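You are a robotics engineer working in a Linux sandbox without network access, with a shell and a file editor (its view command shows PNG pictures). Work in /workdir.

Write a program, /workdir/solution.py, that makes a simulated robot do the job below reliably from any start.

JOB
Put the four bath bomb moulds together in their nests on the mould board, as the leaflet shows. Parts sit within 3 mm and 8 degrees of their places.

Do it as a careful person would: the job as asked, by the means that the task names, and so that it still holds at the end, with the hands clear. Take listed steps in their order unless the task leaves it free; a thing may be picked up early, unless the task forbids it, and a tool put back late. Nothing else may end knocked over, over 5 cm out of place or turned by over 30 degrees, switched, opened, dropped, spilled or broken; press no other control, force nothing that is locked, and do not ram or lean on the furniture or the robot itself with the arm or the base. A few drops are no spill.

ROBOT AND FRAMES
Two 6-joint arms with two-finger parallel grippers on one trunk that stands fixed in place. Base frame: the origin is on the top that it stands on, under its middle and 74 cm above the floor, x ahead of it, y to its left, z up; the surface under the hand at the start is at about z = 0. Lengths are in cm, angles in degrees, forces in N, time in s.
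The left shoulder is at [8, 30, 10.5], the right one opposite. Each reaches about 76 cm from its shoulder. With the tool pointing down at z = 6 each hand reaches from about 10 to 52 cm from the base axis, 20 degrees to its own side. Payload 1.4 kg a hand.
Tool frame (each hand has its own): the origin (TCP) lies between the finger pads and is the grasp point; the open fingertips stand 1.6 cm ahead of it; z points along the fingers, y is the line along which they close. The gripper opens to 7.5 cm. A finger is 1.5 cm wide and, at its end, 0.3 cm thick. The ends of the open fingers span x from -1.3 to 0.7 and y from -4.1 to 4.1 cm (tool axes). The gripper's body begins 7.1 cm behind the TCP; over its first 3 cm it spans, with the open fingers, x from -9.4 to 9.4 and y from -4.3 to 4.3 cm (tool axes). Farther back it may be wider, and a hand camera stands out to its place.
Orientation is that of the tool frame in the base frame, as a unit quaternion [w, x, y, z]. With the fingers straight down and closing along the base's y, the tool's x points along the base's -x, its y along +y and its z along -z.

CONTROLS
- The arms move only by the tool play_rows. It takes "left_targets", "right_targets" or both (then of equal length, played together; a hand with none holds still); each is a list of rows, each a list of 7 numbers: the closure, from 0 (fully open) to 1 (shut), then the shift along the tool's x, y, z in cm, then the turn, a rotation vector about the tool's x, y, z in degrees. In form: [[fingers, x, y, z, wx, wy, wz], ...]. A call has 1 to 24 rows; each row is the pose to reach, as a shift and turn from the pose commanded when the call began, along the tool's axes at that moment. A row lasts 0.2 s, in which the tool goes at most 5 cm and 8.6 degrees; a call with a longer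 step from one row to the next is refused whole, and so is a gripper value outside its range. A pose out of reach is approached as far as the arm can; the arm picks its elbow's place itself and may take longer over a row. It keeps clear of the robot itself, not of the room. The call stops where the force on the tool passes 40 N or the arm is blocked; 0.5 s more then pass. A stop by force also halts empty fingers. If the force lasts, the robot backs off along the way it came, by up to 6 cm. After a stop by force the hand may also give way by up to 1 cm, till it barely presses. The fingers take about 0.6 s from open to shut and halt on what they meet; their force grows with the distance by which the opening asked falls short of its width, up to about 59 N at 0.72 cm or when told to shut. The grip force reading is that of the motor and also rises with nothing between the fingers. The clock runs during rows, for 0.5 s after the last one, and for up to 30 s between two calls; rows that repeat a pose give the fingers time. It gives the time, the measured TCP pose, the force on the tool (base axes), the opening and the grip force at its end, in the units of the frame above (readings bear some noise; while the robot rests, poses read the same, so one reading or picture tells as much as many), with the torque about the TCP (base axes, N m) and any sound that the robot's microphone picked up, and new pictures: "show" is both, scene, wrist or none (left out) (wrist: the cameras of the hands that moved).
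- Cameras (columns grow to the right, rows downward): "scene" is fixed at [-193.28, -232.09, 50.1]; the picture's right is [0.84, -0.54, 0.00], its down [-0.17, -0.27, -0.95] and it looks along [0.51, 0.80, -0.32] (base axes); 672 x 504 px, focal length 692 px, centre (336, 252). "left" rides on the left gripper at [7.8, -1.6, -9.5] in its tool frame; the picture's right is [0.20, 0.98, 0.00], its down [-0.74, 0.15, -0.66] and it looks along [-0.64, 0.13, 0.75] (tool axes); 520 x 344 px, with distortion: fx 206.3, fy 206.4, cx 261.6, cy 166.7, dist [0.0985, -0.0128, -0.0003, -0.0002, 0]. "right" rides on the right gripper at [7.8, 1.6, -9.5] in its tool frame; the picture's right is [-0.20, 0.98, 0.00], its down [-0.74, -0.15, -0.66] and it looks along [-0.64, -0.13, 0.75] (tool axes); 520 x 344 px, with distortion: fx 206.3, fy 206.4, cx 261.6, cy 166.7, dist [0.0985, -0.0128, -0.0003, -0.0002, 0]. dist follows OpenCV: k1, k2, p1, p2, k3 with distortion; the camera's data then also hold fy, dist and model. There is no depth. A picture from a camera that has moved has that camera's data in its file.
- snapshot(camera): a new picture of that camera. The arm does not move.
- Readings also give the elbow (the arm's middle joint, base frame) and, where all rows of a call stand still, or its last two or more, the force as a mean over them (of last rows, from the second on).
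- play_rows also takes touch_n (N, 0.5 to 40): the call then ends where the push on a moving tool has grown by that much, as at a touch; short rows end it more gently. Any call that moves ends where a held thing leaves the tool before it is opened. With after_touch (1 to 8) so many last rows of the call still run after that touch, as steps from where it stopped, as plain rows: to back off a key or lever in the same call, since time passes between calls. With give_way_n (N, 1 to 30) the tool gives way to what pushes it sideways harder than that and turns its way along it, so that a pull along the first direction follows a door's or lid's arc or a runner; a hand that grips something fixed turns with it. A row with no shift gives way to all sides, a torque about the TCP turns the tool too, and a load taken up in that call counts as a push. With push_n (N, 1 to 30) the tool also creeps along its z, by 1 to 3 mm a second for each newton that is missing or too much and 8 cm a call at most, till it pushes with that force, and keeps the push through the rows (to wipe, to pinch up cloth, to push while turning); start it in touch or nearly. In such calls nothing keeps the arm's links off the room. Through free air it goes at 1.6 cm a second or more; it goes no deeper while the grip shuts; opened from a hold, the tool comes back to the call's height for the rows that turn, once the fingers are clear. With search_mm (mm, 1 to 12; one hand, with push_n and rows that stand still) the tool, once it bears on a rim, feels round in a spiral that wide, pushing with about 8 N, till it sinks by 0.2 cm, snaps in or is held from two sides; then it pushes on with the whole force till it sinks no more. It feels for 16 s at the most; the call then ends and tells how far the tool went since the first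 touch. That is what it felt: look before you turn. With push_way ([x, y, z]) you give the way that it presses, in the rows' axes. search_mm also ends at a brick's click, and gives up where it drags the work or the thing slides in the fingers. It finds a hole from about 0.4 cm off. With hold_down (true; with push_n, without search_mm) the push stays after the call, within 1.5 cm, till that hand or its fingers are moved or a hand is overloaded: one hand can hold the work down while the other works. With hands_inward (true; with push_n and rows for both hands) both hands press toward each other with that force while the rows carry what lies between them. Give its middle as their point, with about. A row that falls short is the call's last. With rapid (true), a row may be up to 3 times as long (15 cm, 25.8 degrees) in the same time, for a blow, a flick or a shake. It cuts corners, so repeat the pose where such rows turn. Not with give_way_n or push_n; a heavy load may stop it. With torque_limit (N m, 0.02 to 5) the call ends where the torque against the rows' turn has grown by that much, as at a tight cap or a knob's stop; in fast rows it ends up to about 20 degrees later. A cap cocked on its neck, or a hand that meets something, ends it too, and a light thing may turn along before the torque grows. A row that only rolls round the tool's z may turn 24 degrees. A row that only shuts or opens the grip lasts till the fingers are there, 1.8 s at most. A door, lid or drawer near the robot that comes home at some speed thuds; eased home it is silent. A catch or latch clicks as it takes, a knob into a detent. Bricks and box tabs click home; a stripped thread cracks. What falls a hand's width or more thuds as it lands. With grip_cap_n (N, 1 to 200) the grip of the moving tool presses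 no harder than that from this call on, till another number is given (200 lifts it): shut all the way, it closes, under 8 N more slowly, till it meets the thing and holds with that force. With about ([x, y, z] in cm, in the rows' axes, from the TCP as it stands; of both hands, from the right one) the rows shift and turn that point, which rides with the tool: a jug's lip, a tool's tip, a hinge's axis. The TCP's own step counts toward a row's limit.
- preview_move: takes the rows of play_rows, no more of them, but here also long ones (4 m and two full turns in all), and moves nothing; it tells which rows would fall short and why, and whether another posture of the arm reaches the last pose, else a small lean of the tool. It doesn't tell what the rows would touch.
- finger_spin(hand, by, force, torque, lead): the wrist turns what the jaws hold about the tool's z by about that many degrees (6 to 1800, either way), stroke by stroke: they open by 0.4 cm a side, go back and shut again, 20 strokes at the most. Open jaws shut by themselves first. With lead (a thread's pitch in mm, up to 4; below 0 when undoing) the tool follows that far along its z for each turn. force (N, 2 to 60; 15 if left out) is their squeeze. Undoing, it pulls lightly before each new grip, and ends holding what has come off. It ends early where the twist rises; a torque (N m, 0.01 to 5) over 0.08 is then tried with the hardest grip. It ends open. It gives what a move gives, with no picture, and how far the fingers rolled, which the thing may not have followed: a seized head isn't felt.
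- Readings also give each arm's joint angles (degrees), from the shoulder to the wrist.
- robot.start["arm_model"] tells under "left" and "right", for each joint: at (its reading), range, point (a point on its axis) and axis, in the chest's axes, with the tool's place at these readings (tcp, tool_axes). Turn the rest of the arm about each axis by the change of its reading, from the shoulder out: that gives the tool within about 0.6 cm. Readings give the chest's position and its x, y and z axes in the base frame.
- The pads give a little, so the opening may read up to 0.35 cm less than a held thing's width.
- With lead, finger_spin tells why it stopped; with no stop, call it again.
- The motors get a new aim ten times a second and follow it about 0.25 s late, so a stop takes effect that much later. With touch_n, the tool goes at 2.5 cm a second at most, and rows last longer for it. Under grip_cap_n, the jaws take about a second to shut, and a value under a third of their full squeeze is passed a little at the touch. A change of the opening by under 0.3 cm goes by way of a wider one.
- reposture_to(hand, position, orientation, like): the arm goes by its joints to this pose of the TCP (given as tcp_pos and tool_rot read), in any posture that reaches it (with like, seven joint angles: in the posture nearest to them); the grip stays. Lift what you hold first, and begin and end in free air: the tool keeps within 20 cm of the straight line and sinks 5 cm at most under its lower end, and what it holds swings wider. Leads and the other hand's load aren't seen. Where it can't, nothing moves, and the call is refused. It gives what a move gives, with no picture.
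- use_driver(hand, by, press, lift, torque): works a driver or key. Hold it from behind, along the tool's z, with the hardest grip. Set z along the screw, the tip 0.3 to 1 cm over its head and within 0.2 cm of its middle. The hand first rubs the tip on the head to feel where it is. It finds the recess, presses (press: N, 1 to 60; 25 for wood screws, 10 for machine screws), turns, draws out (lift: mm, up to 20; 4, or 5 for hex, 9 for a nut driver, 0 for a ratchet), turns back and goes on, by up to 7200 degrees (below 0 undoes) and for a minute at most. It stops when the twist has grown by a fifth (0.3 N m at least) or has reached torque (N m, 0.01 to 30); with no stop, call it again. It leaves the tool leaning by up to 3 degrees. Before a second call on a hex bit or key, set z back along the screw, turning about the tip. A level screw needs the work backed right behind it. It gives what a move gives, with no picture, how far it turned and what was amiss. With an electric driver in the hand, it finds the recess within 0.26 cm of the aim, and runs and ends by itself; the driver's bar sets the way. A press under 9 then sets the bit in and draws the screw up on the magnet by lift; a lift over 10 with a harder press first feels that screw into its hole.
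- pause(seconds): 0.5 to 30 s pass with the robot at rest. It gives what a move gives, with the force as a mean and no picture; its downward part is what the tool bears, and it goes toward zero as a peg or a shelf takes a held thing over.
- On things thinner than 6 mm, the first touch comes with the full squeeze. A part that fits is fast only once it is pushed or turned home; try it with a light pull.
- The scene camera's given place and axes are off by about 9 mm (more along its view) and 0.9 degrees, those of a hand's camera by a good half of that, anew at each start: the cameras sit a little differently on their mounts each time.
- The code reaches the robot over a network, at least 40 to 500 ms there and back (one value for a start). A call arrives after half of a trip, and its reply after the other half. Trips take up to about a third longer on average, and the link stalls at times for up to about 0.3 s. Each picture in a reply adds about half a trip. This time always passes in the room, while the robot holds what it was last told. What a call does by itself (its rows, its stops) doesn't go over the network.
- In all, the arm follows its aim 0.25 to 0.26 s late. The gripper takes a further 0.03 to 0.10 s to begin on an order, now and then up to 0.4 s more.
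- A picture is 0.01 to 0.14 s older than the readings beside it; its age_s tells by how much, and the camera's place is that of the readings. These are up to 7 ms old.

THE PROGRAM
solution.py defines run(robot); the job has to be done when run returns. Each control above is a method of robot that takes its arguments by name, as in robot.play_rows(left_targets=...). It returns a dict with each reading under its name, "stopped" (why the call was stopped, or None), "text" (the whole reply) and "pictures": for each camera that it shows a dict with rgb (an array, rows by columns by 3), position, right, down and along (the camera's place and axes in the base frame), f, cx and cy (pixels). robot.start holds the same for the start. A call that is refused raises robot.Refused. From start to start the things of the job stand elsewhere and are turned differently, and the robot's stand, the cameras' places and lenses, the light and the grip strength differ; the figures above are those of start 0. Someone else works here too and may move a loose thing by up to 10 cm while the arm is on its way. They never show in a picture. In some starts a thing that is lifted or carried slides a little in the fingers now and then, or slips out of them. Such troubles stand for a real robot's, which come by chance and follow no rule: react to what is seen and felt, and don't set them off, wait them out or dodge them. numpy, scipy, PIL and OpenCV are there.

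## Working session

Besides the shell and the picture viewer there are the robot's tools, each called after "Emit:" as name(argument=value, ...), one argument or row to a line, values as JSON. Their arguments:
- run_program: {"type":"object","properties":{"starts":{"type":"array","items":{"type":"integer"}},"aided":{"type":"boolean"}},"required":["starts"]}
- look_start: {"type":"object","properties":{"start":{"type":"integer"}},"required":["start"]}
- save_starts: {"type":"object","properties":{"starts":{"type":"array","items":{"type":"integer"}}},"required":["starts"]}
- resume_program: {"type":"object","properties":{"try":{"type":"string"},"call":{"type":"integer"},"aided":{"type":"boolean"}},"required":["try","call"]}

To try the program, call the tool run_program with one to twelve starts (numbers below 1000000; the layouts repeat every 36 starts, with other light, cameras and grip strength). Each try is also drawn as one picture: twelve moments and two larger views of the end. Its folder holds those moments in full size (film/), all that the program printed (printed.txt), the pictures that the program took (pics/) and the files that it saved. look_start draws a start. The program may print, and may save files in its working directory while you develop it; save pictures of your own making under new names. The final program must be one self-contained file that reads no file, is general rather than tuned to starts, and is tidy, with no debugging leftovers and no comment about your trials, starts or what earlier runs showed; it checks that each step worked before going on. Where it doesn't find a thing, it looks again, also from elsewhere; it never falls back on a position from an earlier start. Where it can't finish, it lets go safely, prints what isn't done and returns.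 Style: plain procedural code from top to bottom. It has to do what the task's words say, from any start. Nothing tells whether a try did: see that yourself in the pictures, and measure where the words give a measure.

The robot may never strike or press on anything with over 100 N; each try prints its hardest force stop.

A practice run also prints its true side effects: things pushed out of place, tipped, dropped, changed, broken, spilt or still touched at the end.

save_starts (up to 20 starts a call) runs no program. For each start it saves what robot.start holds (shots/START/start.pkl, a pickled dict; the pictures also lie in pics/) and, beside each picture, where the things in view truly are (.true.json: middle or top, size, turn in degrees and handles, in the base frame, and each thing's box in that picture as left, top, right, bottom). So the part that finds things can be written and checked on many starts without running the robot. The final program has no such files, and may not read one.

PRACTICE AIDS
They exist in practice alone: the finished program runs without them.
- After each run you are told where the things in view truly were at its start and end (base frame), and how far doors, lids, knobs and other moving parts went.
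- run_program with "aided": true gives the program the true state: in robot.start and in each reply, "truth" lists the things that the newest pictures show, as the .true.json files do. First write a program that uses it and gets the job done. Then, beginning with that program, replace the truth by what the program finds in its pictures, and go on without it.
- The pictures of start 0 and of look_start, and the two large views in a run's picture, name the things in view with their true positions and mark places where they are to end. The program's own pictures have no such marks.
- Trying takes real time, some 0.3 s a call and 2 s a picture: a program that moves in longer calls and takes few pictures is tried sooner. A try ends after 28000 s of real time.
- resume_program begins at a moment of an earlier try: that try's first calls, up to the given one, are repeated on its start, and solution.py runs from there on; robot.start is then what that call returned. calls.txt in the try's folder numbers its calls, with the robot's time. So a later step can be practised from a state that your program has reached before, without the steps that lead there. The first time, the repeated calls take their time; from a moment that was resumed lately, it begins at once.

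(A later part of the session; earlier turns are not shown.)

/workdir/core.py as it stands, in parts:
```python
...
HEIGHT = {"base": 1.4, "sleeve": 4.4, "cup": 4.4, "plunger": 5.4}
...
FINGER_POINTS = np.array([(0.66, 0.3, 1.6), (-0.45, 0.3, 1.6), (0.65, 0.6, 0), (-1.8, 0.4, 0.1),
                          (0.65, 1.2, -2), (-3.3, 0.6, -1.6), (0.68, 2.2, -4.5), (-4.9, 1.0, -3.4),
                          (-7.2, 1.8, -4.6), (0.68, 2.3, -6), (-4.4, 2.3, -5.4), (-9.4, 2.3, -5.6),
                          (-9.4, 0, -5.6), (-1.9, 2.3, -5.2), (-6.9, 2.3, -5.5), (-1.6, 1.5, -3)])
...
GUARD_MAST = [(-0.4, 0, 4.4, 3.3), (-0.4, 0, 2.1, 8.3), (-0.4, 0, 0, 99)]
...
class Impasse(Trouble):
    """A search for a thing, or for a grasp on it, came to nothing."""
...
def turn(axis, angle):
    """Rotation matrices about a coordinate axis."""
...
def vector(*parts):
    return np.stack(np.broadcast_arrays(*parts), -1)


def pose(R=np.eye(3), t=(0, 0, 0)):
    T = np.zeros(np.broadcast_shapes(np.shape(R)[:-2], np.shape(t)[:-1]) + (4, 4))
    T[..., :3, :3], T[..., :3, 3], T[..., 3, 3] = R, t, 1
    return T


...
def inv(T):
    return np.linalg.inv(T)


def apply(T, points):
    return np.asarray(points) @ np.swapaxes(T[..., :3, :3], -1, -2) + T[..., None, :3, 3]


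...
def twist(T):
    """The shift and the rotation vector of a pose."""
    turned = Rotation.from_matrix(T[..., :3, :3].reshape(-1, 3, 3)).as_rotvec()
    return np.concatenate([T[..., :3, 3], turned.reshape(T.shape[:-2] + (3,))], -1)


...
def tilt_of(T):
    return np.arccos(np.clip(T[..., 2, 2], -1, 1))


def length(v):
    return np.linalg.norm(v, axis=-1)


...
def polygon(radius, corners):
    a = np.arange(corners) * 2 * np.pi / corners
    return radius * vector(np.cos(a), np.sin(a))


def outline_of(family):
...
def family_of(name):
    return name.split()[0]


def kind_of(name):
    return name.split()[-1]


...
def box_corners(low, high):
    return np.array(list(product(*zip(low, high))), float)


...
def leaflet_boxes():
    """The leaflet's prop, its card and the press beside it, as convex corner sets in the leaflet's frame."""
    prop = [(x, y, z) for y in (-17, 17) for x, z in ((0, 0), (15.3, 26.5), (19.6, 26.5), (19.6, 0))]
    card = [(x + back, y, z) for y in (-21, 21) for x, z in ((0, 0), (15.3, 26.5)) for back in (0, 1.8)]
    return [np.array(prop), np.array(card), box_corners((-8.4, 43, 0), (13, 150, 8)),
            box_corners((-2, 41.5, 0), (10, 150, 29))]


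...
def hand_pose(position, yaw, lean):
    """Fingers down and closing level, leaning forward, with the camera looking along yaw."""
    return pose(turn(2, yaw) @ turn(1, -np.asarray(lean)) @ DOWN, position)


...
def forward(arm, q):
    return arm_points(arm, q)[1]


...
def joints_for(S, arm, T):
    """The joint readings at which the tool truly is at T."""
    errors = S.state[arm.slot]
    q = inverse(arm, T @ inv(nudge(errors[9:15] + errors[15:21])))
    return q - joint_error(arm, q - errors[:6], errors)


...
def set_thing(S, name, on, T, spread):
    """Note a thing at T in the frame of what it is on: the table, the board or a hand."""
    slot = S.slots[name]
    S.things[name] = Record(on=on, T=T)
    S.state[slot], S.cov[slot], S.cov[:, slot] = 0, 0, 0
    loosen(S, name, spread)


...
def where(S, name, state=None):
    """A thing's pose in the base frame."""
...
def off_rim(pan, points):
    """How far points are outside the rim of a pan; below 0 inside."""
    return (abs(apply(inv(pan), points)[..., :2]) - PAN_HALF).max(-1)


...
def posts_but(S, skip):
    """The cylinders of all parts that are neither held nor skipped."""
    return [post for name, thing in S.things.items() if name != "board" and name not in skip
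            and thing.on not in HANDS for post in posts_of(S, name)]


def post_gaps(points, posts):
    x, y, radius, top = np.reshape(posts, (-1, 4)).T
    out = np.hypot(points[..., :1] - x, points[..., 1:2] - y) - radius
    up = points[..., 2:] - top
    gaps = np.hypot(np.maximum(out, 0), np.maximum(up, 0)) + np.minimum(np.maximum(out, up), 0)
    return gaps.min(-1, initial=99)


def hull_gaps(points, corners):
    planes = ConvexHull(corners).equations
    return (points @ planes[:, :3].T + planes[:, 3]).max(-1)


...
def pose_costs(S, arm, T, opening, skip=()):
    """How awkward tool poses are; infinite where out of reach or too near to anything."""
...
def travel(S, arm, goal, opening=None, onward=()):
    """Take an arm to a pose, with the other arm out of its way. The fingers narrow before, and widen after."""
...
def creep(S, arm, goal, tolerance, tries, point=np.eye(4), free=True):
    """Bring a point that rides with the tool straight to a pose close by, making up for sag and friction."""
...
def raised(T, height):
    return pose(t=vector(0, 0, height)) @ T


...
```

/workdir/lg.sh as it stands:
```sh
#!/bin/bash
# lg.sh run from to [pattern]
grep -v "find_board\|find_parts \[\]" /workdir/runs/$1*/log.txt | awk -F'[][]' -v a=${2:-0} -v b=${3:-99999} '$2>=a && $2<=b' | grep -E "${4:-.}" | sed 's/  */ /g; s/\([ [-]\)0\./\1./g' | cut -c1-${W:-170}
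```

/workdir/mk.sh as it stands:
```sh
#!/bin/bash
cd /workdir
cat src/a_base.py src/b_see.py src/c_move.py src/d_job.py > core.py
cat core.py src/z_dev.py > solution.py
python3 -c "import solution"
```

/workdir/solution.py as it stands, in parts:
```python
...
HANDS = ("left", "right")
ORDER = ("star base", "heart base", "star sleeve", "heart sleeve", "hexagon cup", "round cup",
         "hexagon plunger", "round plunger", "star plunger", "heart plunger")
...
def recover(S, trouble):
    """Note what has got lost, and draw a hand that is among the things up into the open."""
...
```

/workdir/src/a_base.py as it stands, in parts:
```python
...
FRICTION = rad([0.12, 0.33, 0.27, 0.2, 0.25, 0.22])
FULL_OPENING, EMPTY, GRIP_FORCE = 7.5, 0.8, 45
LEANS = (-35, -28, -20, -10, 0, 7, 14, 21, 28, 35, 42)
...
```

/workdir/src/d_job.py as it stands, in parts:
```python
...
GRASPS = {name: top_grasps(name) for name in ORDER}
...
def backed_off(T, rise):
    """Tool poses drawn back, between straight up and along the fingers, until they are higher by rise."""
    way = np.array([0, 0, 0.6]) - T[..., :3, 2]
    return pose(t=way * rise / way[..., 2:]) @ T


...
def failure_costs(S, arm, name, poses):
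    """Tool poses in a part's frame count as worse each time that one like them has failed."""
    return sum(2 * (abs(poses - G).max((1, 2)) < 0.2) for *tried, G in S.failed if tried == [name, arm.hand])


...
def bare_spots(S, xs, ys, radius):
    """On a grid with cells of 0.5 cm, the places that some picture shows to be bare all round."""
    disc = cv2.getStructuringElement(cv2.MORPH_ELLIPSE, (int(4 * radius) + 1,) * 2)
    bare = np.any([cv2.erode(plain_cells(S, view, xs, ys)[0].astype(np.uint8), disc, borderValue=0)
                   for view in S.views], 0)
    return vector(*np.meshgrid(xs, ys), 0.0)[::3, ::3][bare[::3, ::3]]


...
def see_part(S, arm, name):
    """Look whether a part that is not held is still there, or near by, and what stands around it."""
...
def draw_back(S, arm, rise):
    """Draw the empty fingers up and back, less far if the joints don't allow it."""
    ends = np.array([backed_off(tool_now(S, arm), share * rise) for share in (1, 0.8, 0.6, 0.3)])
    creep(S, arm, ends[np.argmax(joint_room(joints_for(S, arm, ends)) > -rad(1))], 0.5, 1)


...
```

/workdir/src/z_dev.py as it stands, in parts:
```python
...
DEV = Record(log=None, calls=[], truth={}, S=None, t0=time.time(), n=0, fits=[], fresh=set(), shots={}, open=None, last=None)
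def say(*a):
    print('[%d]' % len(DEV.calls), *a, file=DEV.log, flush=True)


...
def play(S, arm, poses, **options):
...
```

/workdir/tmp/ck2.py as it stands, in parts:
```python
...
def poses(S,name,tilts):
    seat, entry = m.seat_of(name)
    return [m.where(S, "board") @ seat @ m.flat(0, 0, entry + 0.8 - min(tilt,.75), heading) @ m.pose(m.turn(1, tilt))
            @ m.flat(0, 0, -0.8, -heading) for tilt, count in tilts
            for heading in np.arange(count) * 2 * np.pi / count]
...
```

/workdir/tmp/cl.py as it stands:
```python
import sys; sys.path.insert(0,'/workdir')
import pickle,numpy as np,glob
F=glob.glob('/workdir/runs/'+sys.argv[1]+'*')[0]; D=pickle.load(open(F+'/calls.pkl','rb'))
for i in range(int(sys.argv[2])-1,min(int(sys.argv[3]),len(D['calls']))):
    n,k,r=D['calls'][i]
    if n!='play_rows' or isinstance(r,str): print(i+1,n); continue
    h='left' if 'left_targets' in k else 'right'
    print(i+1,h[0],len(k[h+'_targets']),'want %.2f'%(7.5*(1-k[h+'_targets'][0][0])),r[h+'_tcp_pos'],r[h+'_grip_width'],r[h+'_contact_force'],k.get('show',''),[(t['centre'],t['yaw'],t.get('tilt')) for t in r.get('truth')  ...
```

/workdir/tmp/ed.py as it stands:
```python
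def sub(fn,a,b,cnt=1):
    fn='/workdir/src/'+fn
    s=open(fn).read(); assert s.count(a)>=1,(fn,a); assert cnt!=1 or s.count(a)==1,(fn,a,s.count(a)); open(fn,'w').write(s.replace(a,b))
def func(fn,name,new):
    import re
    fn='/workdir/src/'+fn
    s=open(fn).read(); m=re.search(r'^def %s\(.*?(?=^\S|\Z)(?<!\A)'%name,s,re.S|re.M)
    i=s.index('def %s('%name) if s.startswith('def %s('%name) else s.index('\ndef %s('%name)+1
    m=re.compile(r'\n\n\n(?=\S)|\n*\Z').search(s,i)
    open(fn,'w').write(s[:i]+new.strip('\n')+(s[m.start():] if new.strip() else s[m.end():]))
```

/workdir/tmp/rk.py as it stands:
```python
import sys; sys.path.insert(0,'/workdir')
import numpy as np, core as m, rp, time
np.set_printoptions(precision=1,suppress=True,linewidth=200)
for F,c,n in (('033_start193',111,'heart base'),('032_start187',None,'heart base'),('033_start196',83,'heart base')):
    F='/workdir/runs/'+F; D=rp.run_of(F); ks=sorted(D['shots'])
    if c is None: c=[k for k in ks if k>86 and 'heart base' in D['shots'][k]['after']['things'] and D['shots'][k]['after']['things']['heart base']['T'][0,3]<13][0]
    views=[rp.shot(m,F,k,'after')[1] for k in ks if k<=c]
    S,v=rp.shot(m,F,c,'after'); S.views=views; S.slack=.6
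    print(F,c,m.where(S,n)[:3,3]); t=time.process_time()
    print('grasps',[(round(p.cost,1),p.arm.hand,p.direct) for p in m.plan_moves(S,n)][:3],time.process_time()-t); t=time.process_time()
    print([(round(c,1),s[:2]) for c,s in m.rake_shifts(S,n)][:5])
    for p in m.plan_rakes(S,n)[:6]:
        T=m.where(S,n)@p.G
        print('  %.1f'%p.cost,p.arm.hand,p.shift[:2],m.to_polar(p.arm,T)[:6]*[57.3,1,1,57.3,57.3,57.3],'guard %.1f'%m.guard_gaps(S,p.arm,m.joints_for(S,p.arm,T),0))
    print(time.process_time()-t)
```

View /workdir/tmp/m.png

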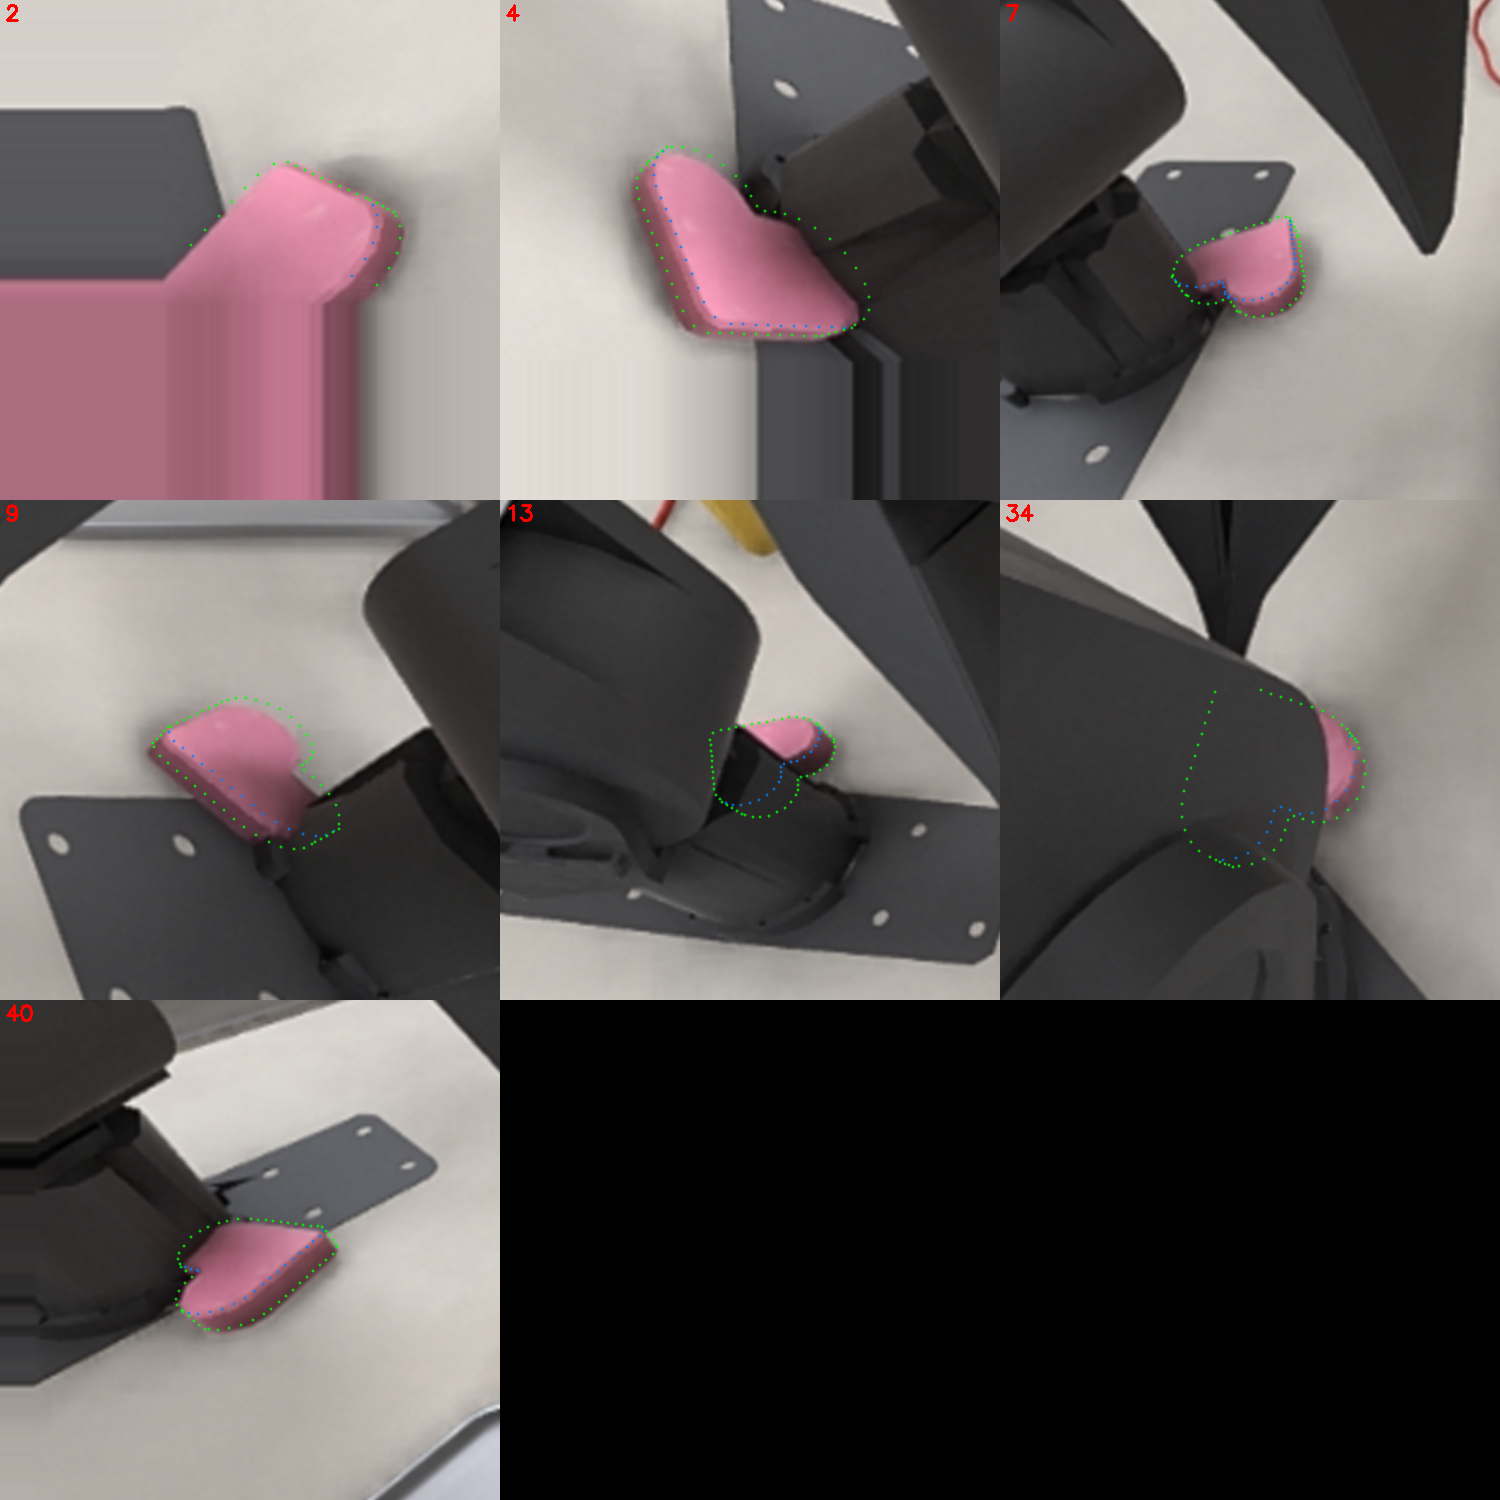

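```bash
cd /workdir/tmp; export OMP_NUM_THREADS=1 OPENBLAS_NUM_THREADS=1; cat > p33.py <<'E'
from ed import *
func('d_job.py','rake_touches','''
def rake_touches(name):
    """Tool poses in a part's frame at which shut fingertips touch its top or reach into its mouth, with costs."""
    kind, outline = kind_of(name), outline_of(family_of(name))
    share, depth = {"base": (0.6, 0), "plunger": (0.25, 0)}.get(kind, (0.3, 0.9))
    spots = share * np.vstack([(0, 0), outline[::1 + len(outline) // 10]])
    grid = np.meshgrid(rad(np.arange(0, 360, 15)), rad([-42, -28, -14, 0, 14, 28, 42]), rad([-40, -20, 0, 20, 40]))
    yaw, lean, bank = np.reshape(grid, (3, -1))
    G = hand_pose((0, 0, 0), yaw, lean) @ pose(turn(0, bank))
    tips = apply(G, FINGER_POINTS[:2] * (1, 0, 1))
    lowest = tips[np.arange(len(G)), tips[..., 2].argmin(1)]
    G = pose(t=vector(spots[:, :1], spots[:, 1:], HEIGHT[kind] - depth) - lowest) @ G
    costs = 0.5 * length(spots)[:, None] + (lean / rad(40)) ** 2 + (bank / rad(35)) ** 2
    return G.reshape(-1, 4, 4), costs.ravel()
''')
func('d_job.py','rake_shifts','''
def rake_shifts(S, name):
    """Short slides over the table that keep clear, and how awkward it is to grip the part after each."""
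    T, grasps, steps = where(S, name), GRASPS[name], np.arange(-12, 12.1, 0.5)
    start = T[:3, 3] * (1, 1, 0)
    shifts = np.vstack([np.c_[polygon(far, 16), np.zeros(16)] for far in (3.5, 6, 8.5)])
    ways = start + np.linspace(0, 1, 9)[:, None] * shifts[:, None]
    gaps = [post_gaps(ways, posts_but(S, [name])), *(abs(off_rim(pan, ways)) for pan in S.pans),
            post_gaps(ways, GUARD_MAST + [(*arm.base[:2], 4, 9) for arm in S.arms.values()]),
            hull_gaps(ways, apply(where(S, "board"), box_corners((-9, -9, -9), (9, 9, 9)))),
            *(hull_gaps(ways + (0, 0, 2), apply(S.leaflet, corners)) for corners in leaflet_boxes())]
    shifts = shifts[np.all([gap > np.minimum(gap[:, :1], 2.7) - 0.2 for gap in gaps], (0, 2))]
    ends = pose(t=shifts)[:, None] @ T @ grasps.poses[::5]
    costs = np.min([grasps.costs[::5] + pose_costs(S, arm, ends, grasps.openings[::5], [name])
                    for arm in S.arms.values()], (0, 2))
    bare = bare_spots(S, start[0] + steps, start[1] + steps, 2.5)
    return shifts, np.minimum(costs, 12 - 0.2 * length(shifts)) + length(start + shifts[:, None] - bare).min(1, initial=3)
''')
func('d_job.py','plan_rakes','''
def plan_rakes(S, name):
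    """Arms, touches and shifts that slide an upright part out of a tight place, the best first."""
    (touches, awkward), (shifts, onward), plans = rake_touches(name), rake_shifts(S, name), []
    for arm in S.arms.values() if len(shifts) else ():
        T = where(S, name) @ touches
        costs = awkward + failure_costs(S, arm, name, touches) + pose_costs(S, arm, T, 0, [name])
        for k in np.argsort(costs)[:min(60, np.isfinite(costs).sum())]:
            after = onward + 0.5 * pose_costs(S, arm, pose(t=shifts) @ T[k], 0, [name])
            cost = costs[k] + 0.5 * pose_costs(S, arm, backed_off(T[k:k + 1], 3), 0, [name])[0] + after.min()
            plans.append(Record(cost=cost, arm=arm, G=touches[k], shift=shifts[after.argmin()]))
    return sorted((plan for plan in plans if plan.cost < np.inf), key=lambda plan: plan.cost)
''')
func('d_job.py','rake','''
def reach_for(S, name):
    """Take shut fingers over an upright part by the best plan to slide it that there is a way for."""
    upright = S.things[name].on == "table" and tilt_of(where(S, name)) < rad(15)
    for S.slack in (0, 0.6) if upright else ():
        for plan in plan_rakes(S, name):
            T = where(S, name) @ plan.G
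            with suppress(NoWay):
                travel(S, plan.arm, backed_off(T, 3), 0.1, [raised(T, -0.3), pose(t=plan.shift) @ T])
                return plan
    S.lost.add(name)
    raise Impasse("no grasp brings the %s to its nest" % name)


def rake(S, name):
    """Slide a part that no grasp gets at to a better place, with shut fingers pressed on it or hooked into it."""
    plan, planned = reach_for(S, name), where(S, name)
    arm = plan.arm
    S.failed.append((name, arm.hand, plan.G))
    with suppress(Lost):
        see_part(S, arm, name)
    if length(twist(inv(planned) @ where(S, name)) * [1, 1, 1, 5, 5, 5]) > 1.5:
        return
    T = where(S, name) @ plan.G
    creep(S, arm, backed_off(T, 0.5 if kind_of(name) in ("base", "plunger") else 1.3), 0.15, 3)
    slide = pose(t=np.r_[[0] * 3, np.linspace(0, 1, 14)][:, None] * plan.shift) @ raised(T, -0.6)
    play(S, arm, forward(arm, joints_for(S, arm, slide) + arm.sag))
    set_thing(S, name, "table", pose(t=plan.shift) @ where(S, name), (1.5, 0.1, 0.1, 20))
    draw_back(S, arm, 5)
    see_part(S, arm, name)
''')
E
python3 p33.py; cd ..; sed -i "s/^RESUME = .*/RESUME = ('032_start187', 114, [])/; s/^DROPS, SEED, LATE, LIMIT = .*/DROPS, SEED, LATE, LIMIT = 0, 0, False, 70/" src/z_dev.py; ./mk.sh; sed -i 's/S.slack=.6/S.slack=0/; /rake_shifts/d' tmp/rk.py; python3 tmp/rk.py
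```

```text
/workdir/runs/033_start193 111 [12.1 25.5  0.1]
grasps [] 1.0185506700000002
  5.3 left [4.2 4.2] [-29.7   9.1   3.1  54.7 -28.   -0. ] guard 1.1
  5.6 left [4.2 4.2] [-35.    8.2   3.   75.1 -28.   20. ] guard -0.1
  5.7 left [-3.3 -7.9] [-28.9   9.4   3.1  38.9   0.   -0. ] guard 0.1
  5.8 left [4.2 4.2] [-28.6   7.4   3.   53.6 -28.   20. ] guard 0.8
  5.8 left [4.2 4.2] [-33.9   7.7   3.1  58.9 -28.   -0. ] guard -0.2
  5.8 left [4.2 4.2] [-29.6   7.2   3.   54.7 -28.   20. ] guard 0.6
1.5669617809999998
/workdir/runs/032_start187 114 [10.6 32.9  0.3]
grasps [] 1.3341978890000004
  5.1 left [7.9 3.3] [ 37.4   7.2   3.2  47.6 -28.   20. ] guard 0.1
  5.2 left [7.9 3.3] [ 38.8   7.1   3.2  46.2 -28.   20. ] guard 0.1
  6.0 left [6. 6.] [ 36.1   7.2   3.2  33.8 -28.   20. ] guard 0.3
  6.2 left [6. 6.] [ 37.6   7.    3.2  32.4 -28.   20. ] guard 0.1
  6.3 left [ 7.9 -3.3] [ 15.7   6.6   3.2  24.3 -28.   20. ] guard 0.2
  6.4 left [ 7.9 -3.3] [ 14.7   6.5   3.2  10.3 -28.   20. ] guard -0.1
1.9695644629999993
/workdir/runs/033_start196 83 [4.8 4.4 0.4]
grasps [(np.float64(4.9), 'left', True), (np.float64(5.3), 'left', True), (np.float64(5.7), 'right', True)] 1.7453294219999993
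  1.8 right [6. 6.] [ 88.4  34.4   3.4 -98.2   0.   -0. ] guard 1.4
  1.9 left [6. 6.] [-87.5  25.8   3.3  32.6   0.  -20. ] guard 0.9
  1.9 left [6. 6.] [-87.4  25.6   3.3  47.5   0.  -20. ] guard 1.4
  1.9 right [6. 6.] [88.4 35.   3.3 -8.3 -0.  20. ] guard 2.1
  1.9 left [6. 6.] [-87.4  25.3   3.3  62.6   0.  -20. ] guard 1.7
  1.9 left [6. 6.] [-87.6  25.1   3.3  77.7   0.  -20. ] guard 1.7
2.8284687710000007
```

Emit:
resume_program(
  try="032_start187",
  call=114,
  aided=true,
)

```text
start 187: the program ran to its end; ended at 413 s after 70 calls; force stops 0; side effects: none; picture: runs/038_start187/film.png
truly, at the start (base frame, cm): mould board middle [32.9, 1.9, 0.9], turned -93.0 degrees; heart mould sleeve middle [11.2, -12.2, 2.2], turned -143.0 degrees; heart mould plunger middle [37.9, -15.6, 3.1], turned -140.0 degrees; star mould base middle [30.7, -16.9, 1.1], turned 170.0 degrees; star mould sleeve middle [26.0, 39.2, 2.2], turned 4.0 degrees; round mould cup middle [38.0, 31.3, 2.6], turned -90.0 degrees; round mould plunger middle [13.1, 0.7, 2.7], turned -175.0 degrees; hexagon mould cup middle [21.8, -39.6, 2.2], turned -113.0 degrees; red air hose middle [24.1, 55.0, 1.1]; blue air hose middle [27.6, 55.5, 1.5]; blue hose plug middle [37.2, 51.5, 4.5], turned -90.0 degrees; red hose plug middle [37.2, 46.0, 4.5], turned -90.0 degrees; plunger pan middle [32.4, -22.5, 0.6], turned -90.0 degrees; yellow hose plug middle [37.2, 68.5, 4.5], turned -90.0 degrees; yellow air hose middle [26.4, 72.5, 1.4]; sleeve pan middle [32.4, 24.5, 0.6], turned -90.0 degrees
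truly, at the end (base frame, cm): mould board middle [32.9, 1.9, 0.9], turned -93.0 degrees; heart mould base middle [12.8, 34.1, 0.7], turned 160.0 degrees; heart mould sleeve middle [11.2, -12.2, 2.2], turned -143.0 degrees; heart mould plunger middle [37.9, -15.6, 3.1], turned -140.0 degrees; star mould base middle [37.1, -2.6, 1.9], turned -165.0 degrees; star mould sleeve middle [26.0, 39.2, 2.2], turned 4.0 degrees; star mould plunger middle [52.8, 27.8, 2.7], turned 134.0 degrees; round mould cup middle [38.0, 31.3, 2.6], turned -90.0 degrees; round mould plunger middle [13.1, 0.7, 2.7], turned -175.0 degrees; hexagon mould cup middle [21.8, -39.6, 2.2], turned -113.0 degrees; red hose plug middle [37.2, 46.0, 4.5], turned -90.0 degrees; blue air hose middle [27.6, 55.5, 1.5]; blue hose plug middle [37.2, 51.5, 4.5], turned -90.0 degrees; red air hose middle [24.1, 55.0, 1.1]; yellow air hose middle [26.4, 72.5, 1.4]; sleeve pan middle [32.4, 24.5, 0.6], turned -90.0 degrees
heart base: the left arm would come too near the robot's body
heart base: lost sight of the heart base
^^^^^^^^^^^^^^
  File "solution.py", line 1342, in stand
    return play(S, arm, forward(arm, arm.aim)[None], **options)
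  File "solution.py", line 2519, in play
    return _play(S, arm, poses, **options)
  File "solution.py", line 1319, in play
    reply = S.robot.play_rows(**rows_for(arm, poses), **options)
  File "solution.py", line 2386, in call
    raise ValueError('limit')
ValueError: limit

[25] MOVED heart mould base [10.4, 32.6, 0.7] 161.0 -> [11.5, 33.2, 0.7] 160.0 0
[35] MOVED heart mould base [11.5, 33.2, 0.7] 160.0 -> [12.0, 33.5, 0.7] 161.0 0
[54] MOVED heart mould base [12.0, 33.5, 0.7] 161.0 -> [12.8, 34.1, 0.7] 160.0 0
done 1 calls 70 real 212 cpu 40
```

```bash
cd /workdir; export OMP_NUM_THREADS=1 OPENBLAS_NUM_THREADS=1; W=200 ./lg.sh 038_start187 13 70 | grep -v GUARD | head -40;  python3 tmp/cl.py 038_start187 18 56 'heart mould base' | grep -v preview
```

```text
[13] stray [10.91 31.06 2. ] reach 34 area 5 whole 1.00
[13] STANCE True 4 4 0 65/321 t0 65/321 t0 59/316 t4 ('table', array([10.59, 33.1 , .88]), array([ .01, -.01, 1. ]), 1) truth {'centre': [10.4, 32.6, .7], 'yaw': 161.0, 'tilt': 0}
[13] RAKES heart base 31 [(np.float64(4.2), 'left', array([6.01, 6.01]), array([ 38.42, 7.32, 3.11, 47.34, -27.6 , 20.88])), (np.float64(4.4), 'left', array([6.01, 6.01]), array([ 39.85, 7.21, 3.12, 4
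[22] find_parts [('heab', array([10.56, 33.01, .31]), 'err [.16 .41 .31 .26]')] s0 heab 75/77 | s0 heab 72/75
[25] MOVED heart mould base [10.4, 32.6, .7] 161.0 -> [11.5, 33.2, .7] 160.0 0
[27] find_parts [('heab', array([11.7 , 33.83, .32]), 'err [ .2 .63 .32 -1.13]')] s0 heab 42/80 | s23 heab 42/85
[27] find_parts ['hexp'] 
[28] RAKES heart base 60 [(np.float64(2.9), 'left', array([6.01, 6.01]), array([ 35.67, 8.5 , 3.33, 48.58, -27.48, 20.22])), (np.float64(2.9), 'left', array([6.01, 6.01]), array([ 36.88, 8.39, 3.33, 4
[32] find_parts [('heab', array([11.72, 33.55, .37]), 'err [ .22 .35 .37 -.42]')] s0 heab 71/85 | s1 heab 73/86
[35] MOVED heart mould base [11.5, 33.2, .7] 160.0 -> [12.0, 33.5, .7] 161.0 0
[37] find_parts [('heab', array([12.46, 33.71, .53]), 'err [ .46 .21 .53 -2.12]')] s3 heab 45/91 | s29 heab 44/86
[37] find_parts ['stas'] 
[40] PLAN heart base left cost 10.72 slack .6 polar [ 25.35 8.03 2.78 6.61 -27.71 9.05] theta 29 direct False
[41] find_parts [('heab', array([12.31, 33.81, .31]), 'err [ .31 .31 .31 -2.25]')] s0 heab 75/84 | s8 heab 75/84
[44] obs err [ .29 .32 .25 -2.48] s5 heab 75/92
[45] TROUBLE Trouble("the left arm would come too near the robot's body") 4 ['assemble', 'advance', 'pick', 'creep']
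[47] RAKES heart base 60 [(np.float64(2.6), 'left', array([6.01, 6.01]), array([ 32.81, 8.75, 3.22, 35.72, -14.01, 20.02])), (np.float64(2.6), 'left', array([6.01, 6.01]), array([ 33.96, 8.63, 3.22, 3
[51] find_parts [('heab', array([12.28, 33.81, .24]), 'err [ .28 .31 .24 -2.23]')] s0 heab 80/86 | s1 heab 80/85
[54] MOVED heart mould base [12.0, 33.5, .7] 161.0 -> [12.8, 34.1, .7] 160.0 0
[56] obs NONE err [ 5.49 5.72 .24 -1.23] s0 heab 86/0
[56] find_parts ['stas'] 
[56] TROUBLE Lost('heart base') 5 ['assemble', 'advance', 'pick', 'rake', 'see_part']
[57] SEARCH
[60] find_parts ['rouc', 'stas', 'stap'] 
[60] stray [13.84 34.48 2. ] reach 23 area 5 whole .66
[63] stray [13.31 34.86 2. ] reach 23 area 15 whole 1.00
[66] stray [13.36 33.35 2. ] reach 24 area 15 whole 1.00
[68] stray [12.04 35.19 2. ] reach 27 area 13 whole 1.00
[70] Traceback (most recent call last):
[70] left [-1.98 -.41 -.34 -.77 2.48 -1.97 .28 .35 .44] [-.02 . .07] [-.04 -.13 .05]
[70] right [-1.07 .15 -.82 2.69 .22 2.27 .61 .37 .52] [-.03 .02 .21] [ .21 -.21 -.08]
19 l 1 want 0.10 [2.51, 10.17, 13.45] 0.0 [1.1, 0.4, 0.1]  [([10.4, 32.6, 0.7], 161.0, 0)]
20 l 16 want 0.10 [23.9, 20.01, 11.89] 0.0 [-1.6, -1.1, -0.4]  [([10.4, 32.6, 0.7], 161.0, 0)]
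21 l 16 want 0.10 [12.32, 36.07, 6.35] 0.0 [-0.2, 0.6, -0.1]  [([10.4, 32.6, 0.7], 161.0, 0)]
22 l 1 want 0.10 [12.32, 36.07, 6.35] 0.0 [0.2, -0.3, 0.7] wrist [([10.4, 32.6, 0.7], 161.0, 0)]
24 l 6 want 0.10 [11.96, 34.79, 3.87] 0.0 [-0.4, 0.2, 0.4]  [([10.4, 32.6, 0.7], 161.0, 0)]
25 l 17 want 0.10 [17.69, 40.94, 2.85] 0.0 [0.0, 0.3, -0.1]  [([11.5, 33.2, 0.7], 160.0, 0)]
26 l 9 want 0.10 [17.83, 42.84, 6.8] 0.0 [-0.9, 0.7, -0.2]  [([11.5, 33.2, 0.7], 160.0, 0)]
27 l 1 want 0.10 [17.83, 42.84, 6.81] 0.0 [0.2, -0.6, -0.5] wrist [([11.5, 33.2, 0.7], 160.0, 0)]
30 l 16 want 0.10 [21.09, 43.68, 10.6] 0.0 [0.1, -1.2, -0.4]  [([11.5, 33.2, 0.7], 160.0, 0)]
31 l 16 want 0.10 [14.09, 35.37, 6.82] 0.0 [0.7, 0.1, -0.4]  [([11.5, 33.2, 0.7], 160.0, 0)]
32 l 1 want 0.10 [14.11, 35.36, 6.81] 0.0 [0.2, -0.2, 0.0] wrist [([11.5, 33.2, 0.7], 160.0, 0)]
34 l 7 want 0.10 [13.29, 34.61, 4.06] 0.0 [1.4, 0.0, 1.5]  [([11.5, 33.2, 0.7], 160.0, 0)]
35 l 17 want 0.10 [18.94, 40.82, 2.97] 0.0 [-0.8, -0.2, 0.3]  [([12.0, 33.5, 0.7], 161.0, 0)]
36 l 10 want 0.10 [20.47, 42.52, 7.81] 0.0 [0.8, 0.3, -0.1]  [([12.0, 33.5, 0.7], 161.0, 0)]
37 l 1 want 0.10 [20.47, 42.5, 7.81] 0.0 [0.5, 0.5, 0.2] wrist [([12.0, 33.5, 0.7], 161.0, 0)]
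39 l 19 want 0.10 [14.16, 33.09, 6.4] 0.0 [1.9, 0.0, -0.5]  [([12.0, 33.5, 0.7], 161.0, 0)]
40 l 1 want 5.79 [14.19, 33.04, 6.39] 5.82 [-0.7, -0.4, 0.3]  [([12.0, 33.5, 0.7], 161.0, 0)]
41 l 1 want 5.79 [14.19, 33.04, 6.39] 5.82 [-0.5, 0.3, 1.0] wrist [([12.0, 33.5, 0.7], 161.0, 0)]
43 l 6 want 5.79 [13.37, 32.82, 3.98] 5.82 [-1.0, -0.5, -0.2]  [([12.0, 33.5, 0.7], 161.0, 0)]
44 l 1 want 5.79 [13.37, 32.82, 3.98] 5.82 [0.5, 0.0, 0.3] wrist [([12.0, 33.5, 0.7], 161.0, 0)]
47 l 10 want 5.79 [15.15, 33.27, 9.0] 5.82 [-1.3, 0.1, -0.3]  [([12.0, 33.5, 0.7], 161.0, 0)]
49 l 1 want 0.10 [15.2, 33.24, 9.0] 0.06 [0.3, -0.6, -0.5]  [([12.0, 33.5, 0.7], 161.0, 0)]
50 l 10 want 0.10 [14.26, 34.17, 6.41] 0.06 [0.8, 0.5, 0.3]  [([12.0, 33.5, 0.7], 161.0, 0)]
51 l 1 want 0.10 [14.26, 34.17, 6.42] 0.06 [-0.6, 0.5, 0.8] wrist [([12.0, 33.5, 0.7], 161.0, 0)]
53 l 6 want 0.10 [13.45, 34.16, 3.79] 0.06 [0.0, 0.3, -0.4]  [([12.0, 33.5, 0.7], 161.0, 0)]
54 l 17 want 0.10 [19.22, 40.26, 2.58] 0.06 [-0.4, -1.4, 0.6]  [([12.8, 34.1, 0.7], 160.0, 0)]
55 l 10 want 0.10 [20.53, 40.77, 7.48] 0.06 [0.8, 0.3, -0.7]  [([12.8, 34.1, 0.7], 160.0, 0)]
56 l 1 want 0.10 [20.58, 40.7, 7.5] 0.06 [-1.1, 0.4, -1.3] wrist [([12.8, 34.1, 0.7], 160.0, 0)]
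```

```bash
cd /workdir/tmp; export OMP_NUM_THREADS=1 OPENBLAS_NUM_THREADS=1; cat > p34.py <<'E'
from ed import *
sub('d_job.py','.get(kind, (0.3, 0.9))','.get(kind, (0.3, 0.3))')
sub('d_job.py','[raised(T, -0.3), pose(t=plan.shift) @ T])','raised(pose(t=np.outer((0, 1), plan.shift)) @ T, -RAKE_PRESS))')
sub('d_job.py','''    creep(S, arm, backed_off(T, 0.5 if kind_of(name) in ("base", "plunger") else 1.3), 0.15, 3)
    slide = pose(t=np.r_[[0] * 3, np.linspace(0, 1, 14)][:, None] * plan.shift) @ raised(T, -0.6)
''','''    creep(S, arm, raised(T, 0.7), 0.15, 3)
    down, along = np.clip(np.arange(1, 21) / 3, 0, 1), np.clip(np.arange(-4, 16) / 15, 0, 1)
    slide = raised(pose(t=np.outer(along, plan.shift)) @ T, 0.7 - down * (0.7 + RAKE_PRESS))
''')
sub('a_base.py','FULL_OPENING, EMPTY, GRIP_FORCE = 7.5, 0.8, 45','FULL_OPENING, EMPTY, GRIP_FORCE, RAKE_PRESS = 7.5, 0.8, 45, 1.2')
E
python3 p34.py; cd ..; ./mk.sh
```

```text
(no output)
```

Emit:
resume_program(
  try="032_start187",
  call=114,
  aided=true,
)

```text
start 187: the program ran to its end; ended at 388 s after 70 calls; force stops 0; side effects: m star sleeve is still touched; picture: runs/039_start187/film.png
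truly, at the start (base frame, cm): mould board middle [32.9, 1.9, 0.9], turned -93.0 degrees; heart mould sleeve middle [11.2, -12.2, 2.2], turned -143.0 degrees; heart mould plunger middle [37.9, -15.6, 3.1], turned -140.0 degrees; star mould base middle [30.7, -16.9, 1.1], turned 170.0 degrees; star mould sleeve middle [26.0, 39.2, 2.2], turned 4.0 degrees; round mould cup middle [38.0, 31.3, 2.6], turned -90.0 degrees; round mould plunger middle [13.1, 0.7, 2.7], turned -175.0 degrees; hexagon mould cup middle [21.8, -39.6, 2.2], turned -113.0 degrees; red air hose middle [24.1, 55.0, 1.1]; blue air hose middle [27.6, 55.5, 1.5]; blue hose plug middle [37.2, 51.5, 4.5], turned -90.0 degrees; red hose plug middle [37.2, 46.0, 4.5], turned -90.0 degrees; plunger pan middle [32.4, -22.5, 0.6], turned -90.0 degrees; yellow hose plug middle [37.2, 68.5, 4.5], turned -90.0 degrees; yellow air hose middle [26.4, 72.5, 1.4]; sleeve pan middle [32.4, 24.5, 0.6], turned -90.0 degrees
truly, at the end (base frame, cm): mould board middle [32.8, 2.0, 0.9], turned -92.0 degrees; heart mould sleeve middle [11.2, -12.2, 2.2], turned -143.0 degrees; heart mould plunger middle [37.9, -15.6, 3.1], turned -140.0 degrees; star mould sleeve middle [25.8, 39.4, 4.8], turned 4.0 degrees; round mould cup middle [38.0, 31.3, 2.6], turned -90.0 degrees; round mould plunger middle [13.1, 0.7, 2.7], turned -175.0 degrees; hexagon mould cup middle [21.8, -39.6, 2.2], turned -113.0 degrees; sleeve pan middle [32.4, 24.5, 0.6], turned -90.0 degrees; red air hose middle [24.1, 55.0, 1.1]; blue hose plug middle [37.2, 51.5, 4.5], turned -90.0 degrees; blue air hose middle [27.6, 55.5, 1.5]; blue hose plug middle [37.2, 59.5, 4.5], turned -90.0 degrees; red hose plug middle [37.2, 64.0, 4.5], turned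 -90.0 degrees; yellow hose plug middle [37.2, 68.5, 4.5], turned -90.0 degrees; plunger pan middle [32.4, -22.5, 0.6], turned -90.0 degrees; yellow air hose middle [26.4, 72.5, 1.4]
angles) for angles in q.T])))
    ~~~~^^^^^^^^^^^^^^^^^^^^^^^^^^^^^^^^^^^^^^^^^^^^^^^^^^^^^^^^^^^^^^^^^^^^^^^^^^^^^^^^^^
  File "solution.py", line 2520, in play
    return _play(S, arm, poses, **options)
  File "solution.py", line 1319, in play
    reply = S.robot.play_rows(**rows_for(arm, poses), **options)
  File "solution.py", line 2387, in call
    raise ValueError('limit')
ValueError: limit

[25] MOVED heart mould base [10.4, 32.6, 0.7] 161.0 -> [15.3, 37.5, 0.7] 161.0 2
done 2 calls 70 real 203 cpu 25
```

```bash
cd /workdir; export OMP_NUM_THREADS=1 OPENBLAS_NUM_THREADS=1; sed -i "s/^RESUME = .*/RESUME = None/; s/^DROPS, SEED, LATE, LIMIT = .*/DROPS, SEED, LATE, LIMIT = 0, 0, False, 800/" src/z_dev.py; ./mk.sh; cat >> solution.py <<'E'


def assemble(S):
    for name in ORDER:
        key = name.replace(' ', ' mould ')
        try:
            if name not in S.things: continue
            a = dict(DEV.truth[key])
            DEV.last = name
            rake(S, name)
        except Trouble as t:
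            with suppress(Trouble): recover(S, t)
        b = DEV.truth[key]
        say('RAKED', name, a['centre'], np.subtract(b['centre'], a['centre']), b['yaw'] - a['yaw'], b.get('tilt'), 'F', [c[2].get(h + '_contact_force') for c in DEV.calls[-5:] for h in HANDS if c[0] == 'play_rows' and len(c[1].get(h + '_targets', [])) == 20])
E
```

```text
(no output)
```

Emit:
run_program(
  starts=[3,8,32],
  aided=true,
)

```text
start 3: the program ran to its end; ended at 393 s after 141 calls; force stops 0; side effects: none; picture: runs/040_start3/film.png
truly, at the start (base frame, cm): mould board middle [28.3, 5.1, 0.9], turned -90.0 degrees; heart mould base middle [12.3, 47.2, 0.7], turned 111.0 degrees; heart mould sleeve middle [14.0, -23.8, 2.2], turned 69.0 degrees; heart mould plunger middle [33.3, -20.2, 3.1], turned -73.0 degrees; star mould base middle [12.1, -10.4, 0.7], turned -86.0 degrees; star mould sleeve middle [25.3, 23.9, 2.6], turned 133.0 degrees; round mould cup middle [45.4, 36.1, 2.2], turned -148.0 degrees; round mould plunger middle [22.8, -14.5, 3.1], turned 81.0 degrees; hexagon mould cup middle [18.3, -35.6, 2.2], turned 86.0 degrees; hexagon mould plunger middle [14.0, 5.1, 2.7], turned 105.0 degrees; sleeve pan middle [27.4, 29.5, 0.6], turned -90.0 degrees; mould leaflet middle [47.9, 6.0, 13.3], turned -90.0 degrees; plunger pan middle [27.4, -17.5, 0.6], turned -90.0 degrees; red hose plug middle [32.2, 51.0, 4.5], turned -90.0 degrees; blue hose plug middle [32.2, 56.5, 4.5], turned -90.0 degrees; blue air hose middle [22.6, 60.5, 1.5]
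truly, at the end (base frame, cm): mould board middle [28.3, 5.1, 0.9], turned -90.0 degrees; heart mould base middle [7.8, 50.9, 0.7], turned 111.0 degrees; heart mould sleeve middle [15.0, -16.6, 2.2], turned 73.0 degrees; heart mould plunger middle [33.1, -15.7, 3.1], turned -73.0 degrees; star mould base middle [11.7, -6.8, 0.7], turned -83.0 degrees; star mould sleeve middle [30.8, 28.2, 2.6], turned 132.0 degrees; star mould plunger middle [7.5, 14.5, 2.7], turned -30.0 degrees; round mould cup middle [46.4, 39.8, 2.2], turned -132.0 degrees; round mould plunger middle [27.2, -14.4, 3.1], turned 80.0 degrees; hexagon mould cup middle [24.0, -41.6, 2.2], turned 90.0 degrees; hexagon mould plunger middle [14.0, 9.4, 2.7], turned 105.0 degrees; red hose plug middle [32.2, 51.0, 4.5], turned -90.0 degrees; red air hose middle [19.1, 60.0, 1.1]; blue air hose middle [22.6, 60.5, 1.5]; blue hose plug middle [32.2, 56.5, 4.5], turned -90.0 degrees; blue hose plug middle [32.2, 64.5, 4.5], turned -90.0 degrees
Not in place: star base, heart base, star sleeve, heart sleeve, hexagon cup, round cup, hexagon plunger, round plunger, star plunger, heart plunger.

done 0 calls 141 real 468 cpu 63

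start 8: the program ran to its end; ended at 324 s after 119 calls; force stops 0; side effects: none; picture: runs/040_start8/film.png
truly, at the start (base frame, cm): mould board middle [28.5, 0.6, 0.9], turned -171.0 degrees; heart mould base middle [36.4, 25.0, 1.1], turned 99.0 degrees; heart mould sleeve middle [49.1, -28.7, 2.2], turned 101.0 degrees; heart mould plunger middle [16.5, -25.4, 2.7], turned -86.0 degrees; star mould base middle [35.6, -29.2, 1.1], turned 144.0 degrees; star mould sleeve middle [17.6, 29.5, 2.2], turned -163.0 degrees; star mould plunger middle [34.0, 39.9, 2.7], turned -95.0 degrees; round mould cup middle [50.3, 33.6, 2.2], turned 71.0 degrees; round mould plunger middle [18.1, -14.6, 2.7], turned 32.0 degrees; hexagon mould cup middle [32.9, -42.6, 2.2], turned -131.0 degrees; hexagon mould plunger middle [26.1, 27.6, 3.1], turned 5.0 degrees; sleeve pan middle [32.4, 24.5, 0.6], turned -90.0 degrees; plunger pan middle [32.4, -22.5, 0.6], turned -90.0 degrees; red hose plug middle [37.2, 46.0, 4.5], turned -90.0 degrees; blue hose plug middle [37.2, 51.5, 4.5], turned -90.0 degrees; blue air hose middle [27.6, 55.5, 1.5]
truly, at the end (base frame, cm): mould board middle [28.5, 0.6, 0.9], turned -171.0 degrees; heart mould base middle [32.3, 20.3, 1.1], turned 92.0 degrees; heart mould sleeve middle [47.2, -34.6, 2.2], turned 92.0 degrees; heart mould plunger middle [17.2, -17.2, 2.7], turned -87.0 degrees; star mould sleeve middle [16.9, 22.5, 2.2], turned -178.0 degrees; star mould plunger middle [30.0, 40.8, 2.7], turned -96.0 degrees; round mould cup middle [50.8, 29.6, 2.2], turned 61.0 degrees; round mould plunger middle [12.8, -9.6, 2.7], turned 32.0 degrees; hexagon mould cup middle [29.2, -42.8, 2.2], turned -129.0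 degrees; hexagon mould plunger middle [25.6, 22.9, 3.1], turned 5.0 degrees; red air hose middle [24.1, 55.0, 1.1]; blue air hose middle [27.6, 55.5, 1.5]; red hose plug middle [37.2, 46.0, 4.5], turned -90.0 degrees; blue hose plug middle [37.2, 51.5, 4.5], turned -90.0 degrees; blue hose plug middle [37.2, 59.5, 4.5], turned -90.0 degrees; red hose plug middle [37.2, 64.0, 4.5], turned -90.0 degrees
Not in place: star base, heart base, star sleeve, heart sleeve, hexagon cup, round cup, hexagon plunger, round plunger, star plunger, heart plunger.

done 0 calls 119 real 396 cpu 54

start 32: the program ran to its end; ended at 348 s after 118 calls; force stops 0; side effects: none; picture: runs/040_start32/film.png
truly, at the start (base frame, cm): mould board middle [33.4, 11.0, 0.9], turned -90.0 degrees; heart mould base middle [35.7, 27.2, 1.1], turned -59.0 degrees; heart mould sleeve middle [48.7, -16.8, 2.2], turned 79.0 degrees; heart mould plunger middle [37.7, -9.5, 3.1], turned -140.0 degrees; star mould base middle [13.3, -12.5, 0.7], turned 2.0 degrees; star mould sleeve middle [28.1, 33.3, 2.6], turned -7.0 degrees; star mould plunger middle [16.1, 13.1, 2.7], turned 71.0 degrees; round mould cup middle [15.6, 29.2, 2.2], turned -111.0 degrees; round mould plunger middle [16.8, 3.7, 2.7], turned 151.0 degrees; hexagon mould cup middle [27.0, -17.6, 2.6], turned -10.0 degrees; hexagon mould plunger middle [24.9, 51.4, 2.7], turned 66.0 degrees; sleeve pan middle [32.4, 34.5, 0.6], turned -90.0 degrees; plunger pan middle [32.1, -16.3, 0.6], turned -90.0 degrees; mould leaflet middle [52.9, 11.0, 13.3], turned -90.0 degrees; red hose plug middle [37.2, 56.0, 4.5], turned -90.0 degrees; blue hose plug middle [37.2, 61.5, 4.5], turned -90.0 degrees
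truly, at the end (base frame, cm): mould board middle [33.4, 11.0, 0.9], turned -90.0 degrees; heart mould base middle [36.9, 34.4, 1.1], turned -64.0 degrees; heart mould sleeve middle [48.7, -16.8, 2.2], turned 79.0 degrees; heart mould plunger middle [38.5, -16.7, 3.1], turned -140.0 degrees; star mould base middle [15.7, -10.5, 0.7], turned 2.0 degrees; star mould sleeve middle [34.2, 38.7, 2.6], turned 14.0 degrees; star mould plunger middle [11.1, 12.5, 2.7], turned 71.0 degrees; round mould cup middle [19.2, 23.3, 2.2], turned -128.0 degrees; round mould plunger middle [11.7, 8.1, 2.7], turned 152.0 degrees; hexagon mould cup middle [31.9, -11.7, 2.6], turned -34.0 degrees; hexagon mould plunger middle [20.7, 51.6, 2.7], turned 66.0 degrees; red hose plug middle [37.2, 56.0, 4.5], turned -90.0 degrees; red air hose middle [24.1, 65.0, 1.1]; sleeve pan middle [32.4, 34.5, 0.6], turned -90.0 degrees; blue air hose middle [27.6, 65.5, 1.5]; blue hose plug middle [37.2, 61.5, 4.5], turned -90.0 degrees
Not in place: star base, heart base, star sleeve, heart sleeve, hexagon cup, round cup, hexagon plunger, round plunger, star plunger, heart plunger.

done 0 calls 118 real 412 cpu 55
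```

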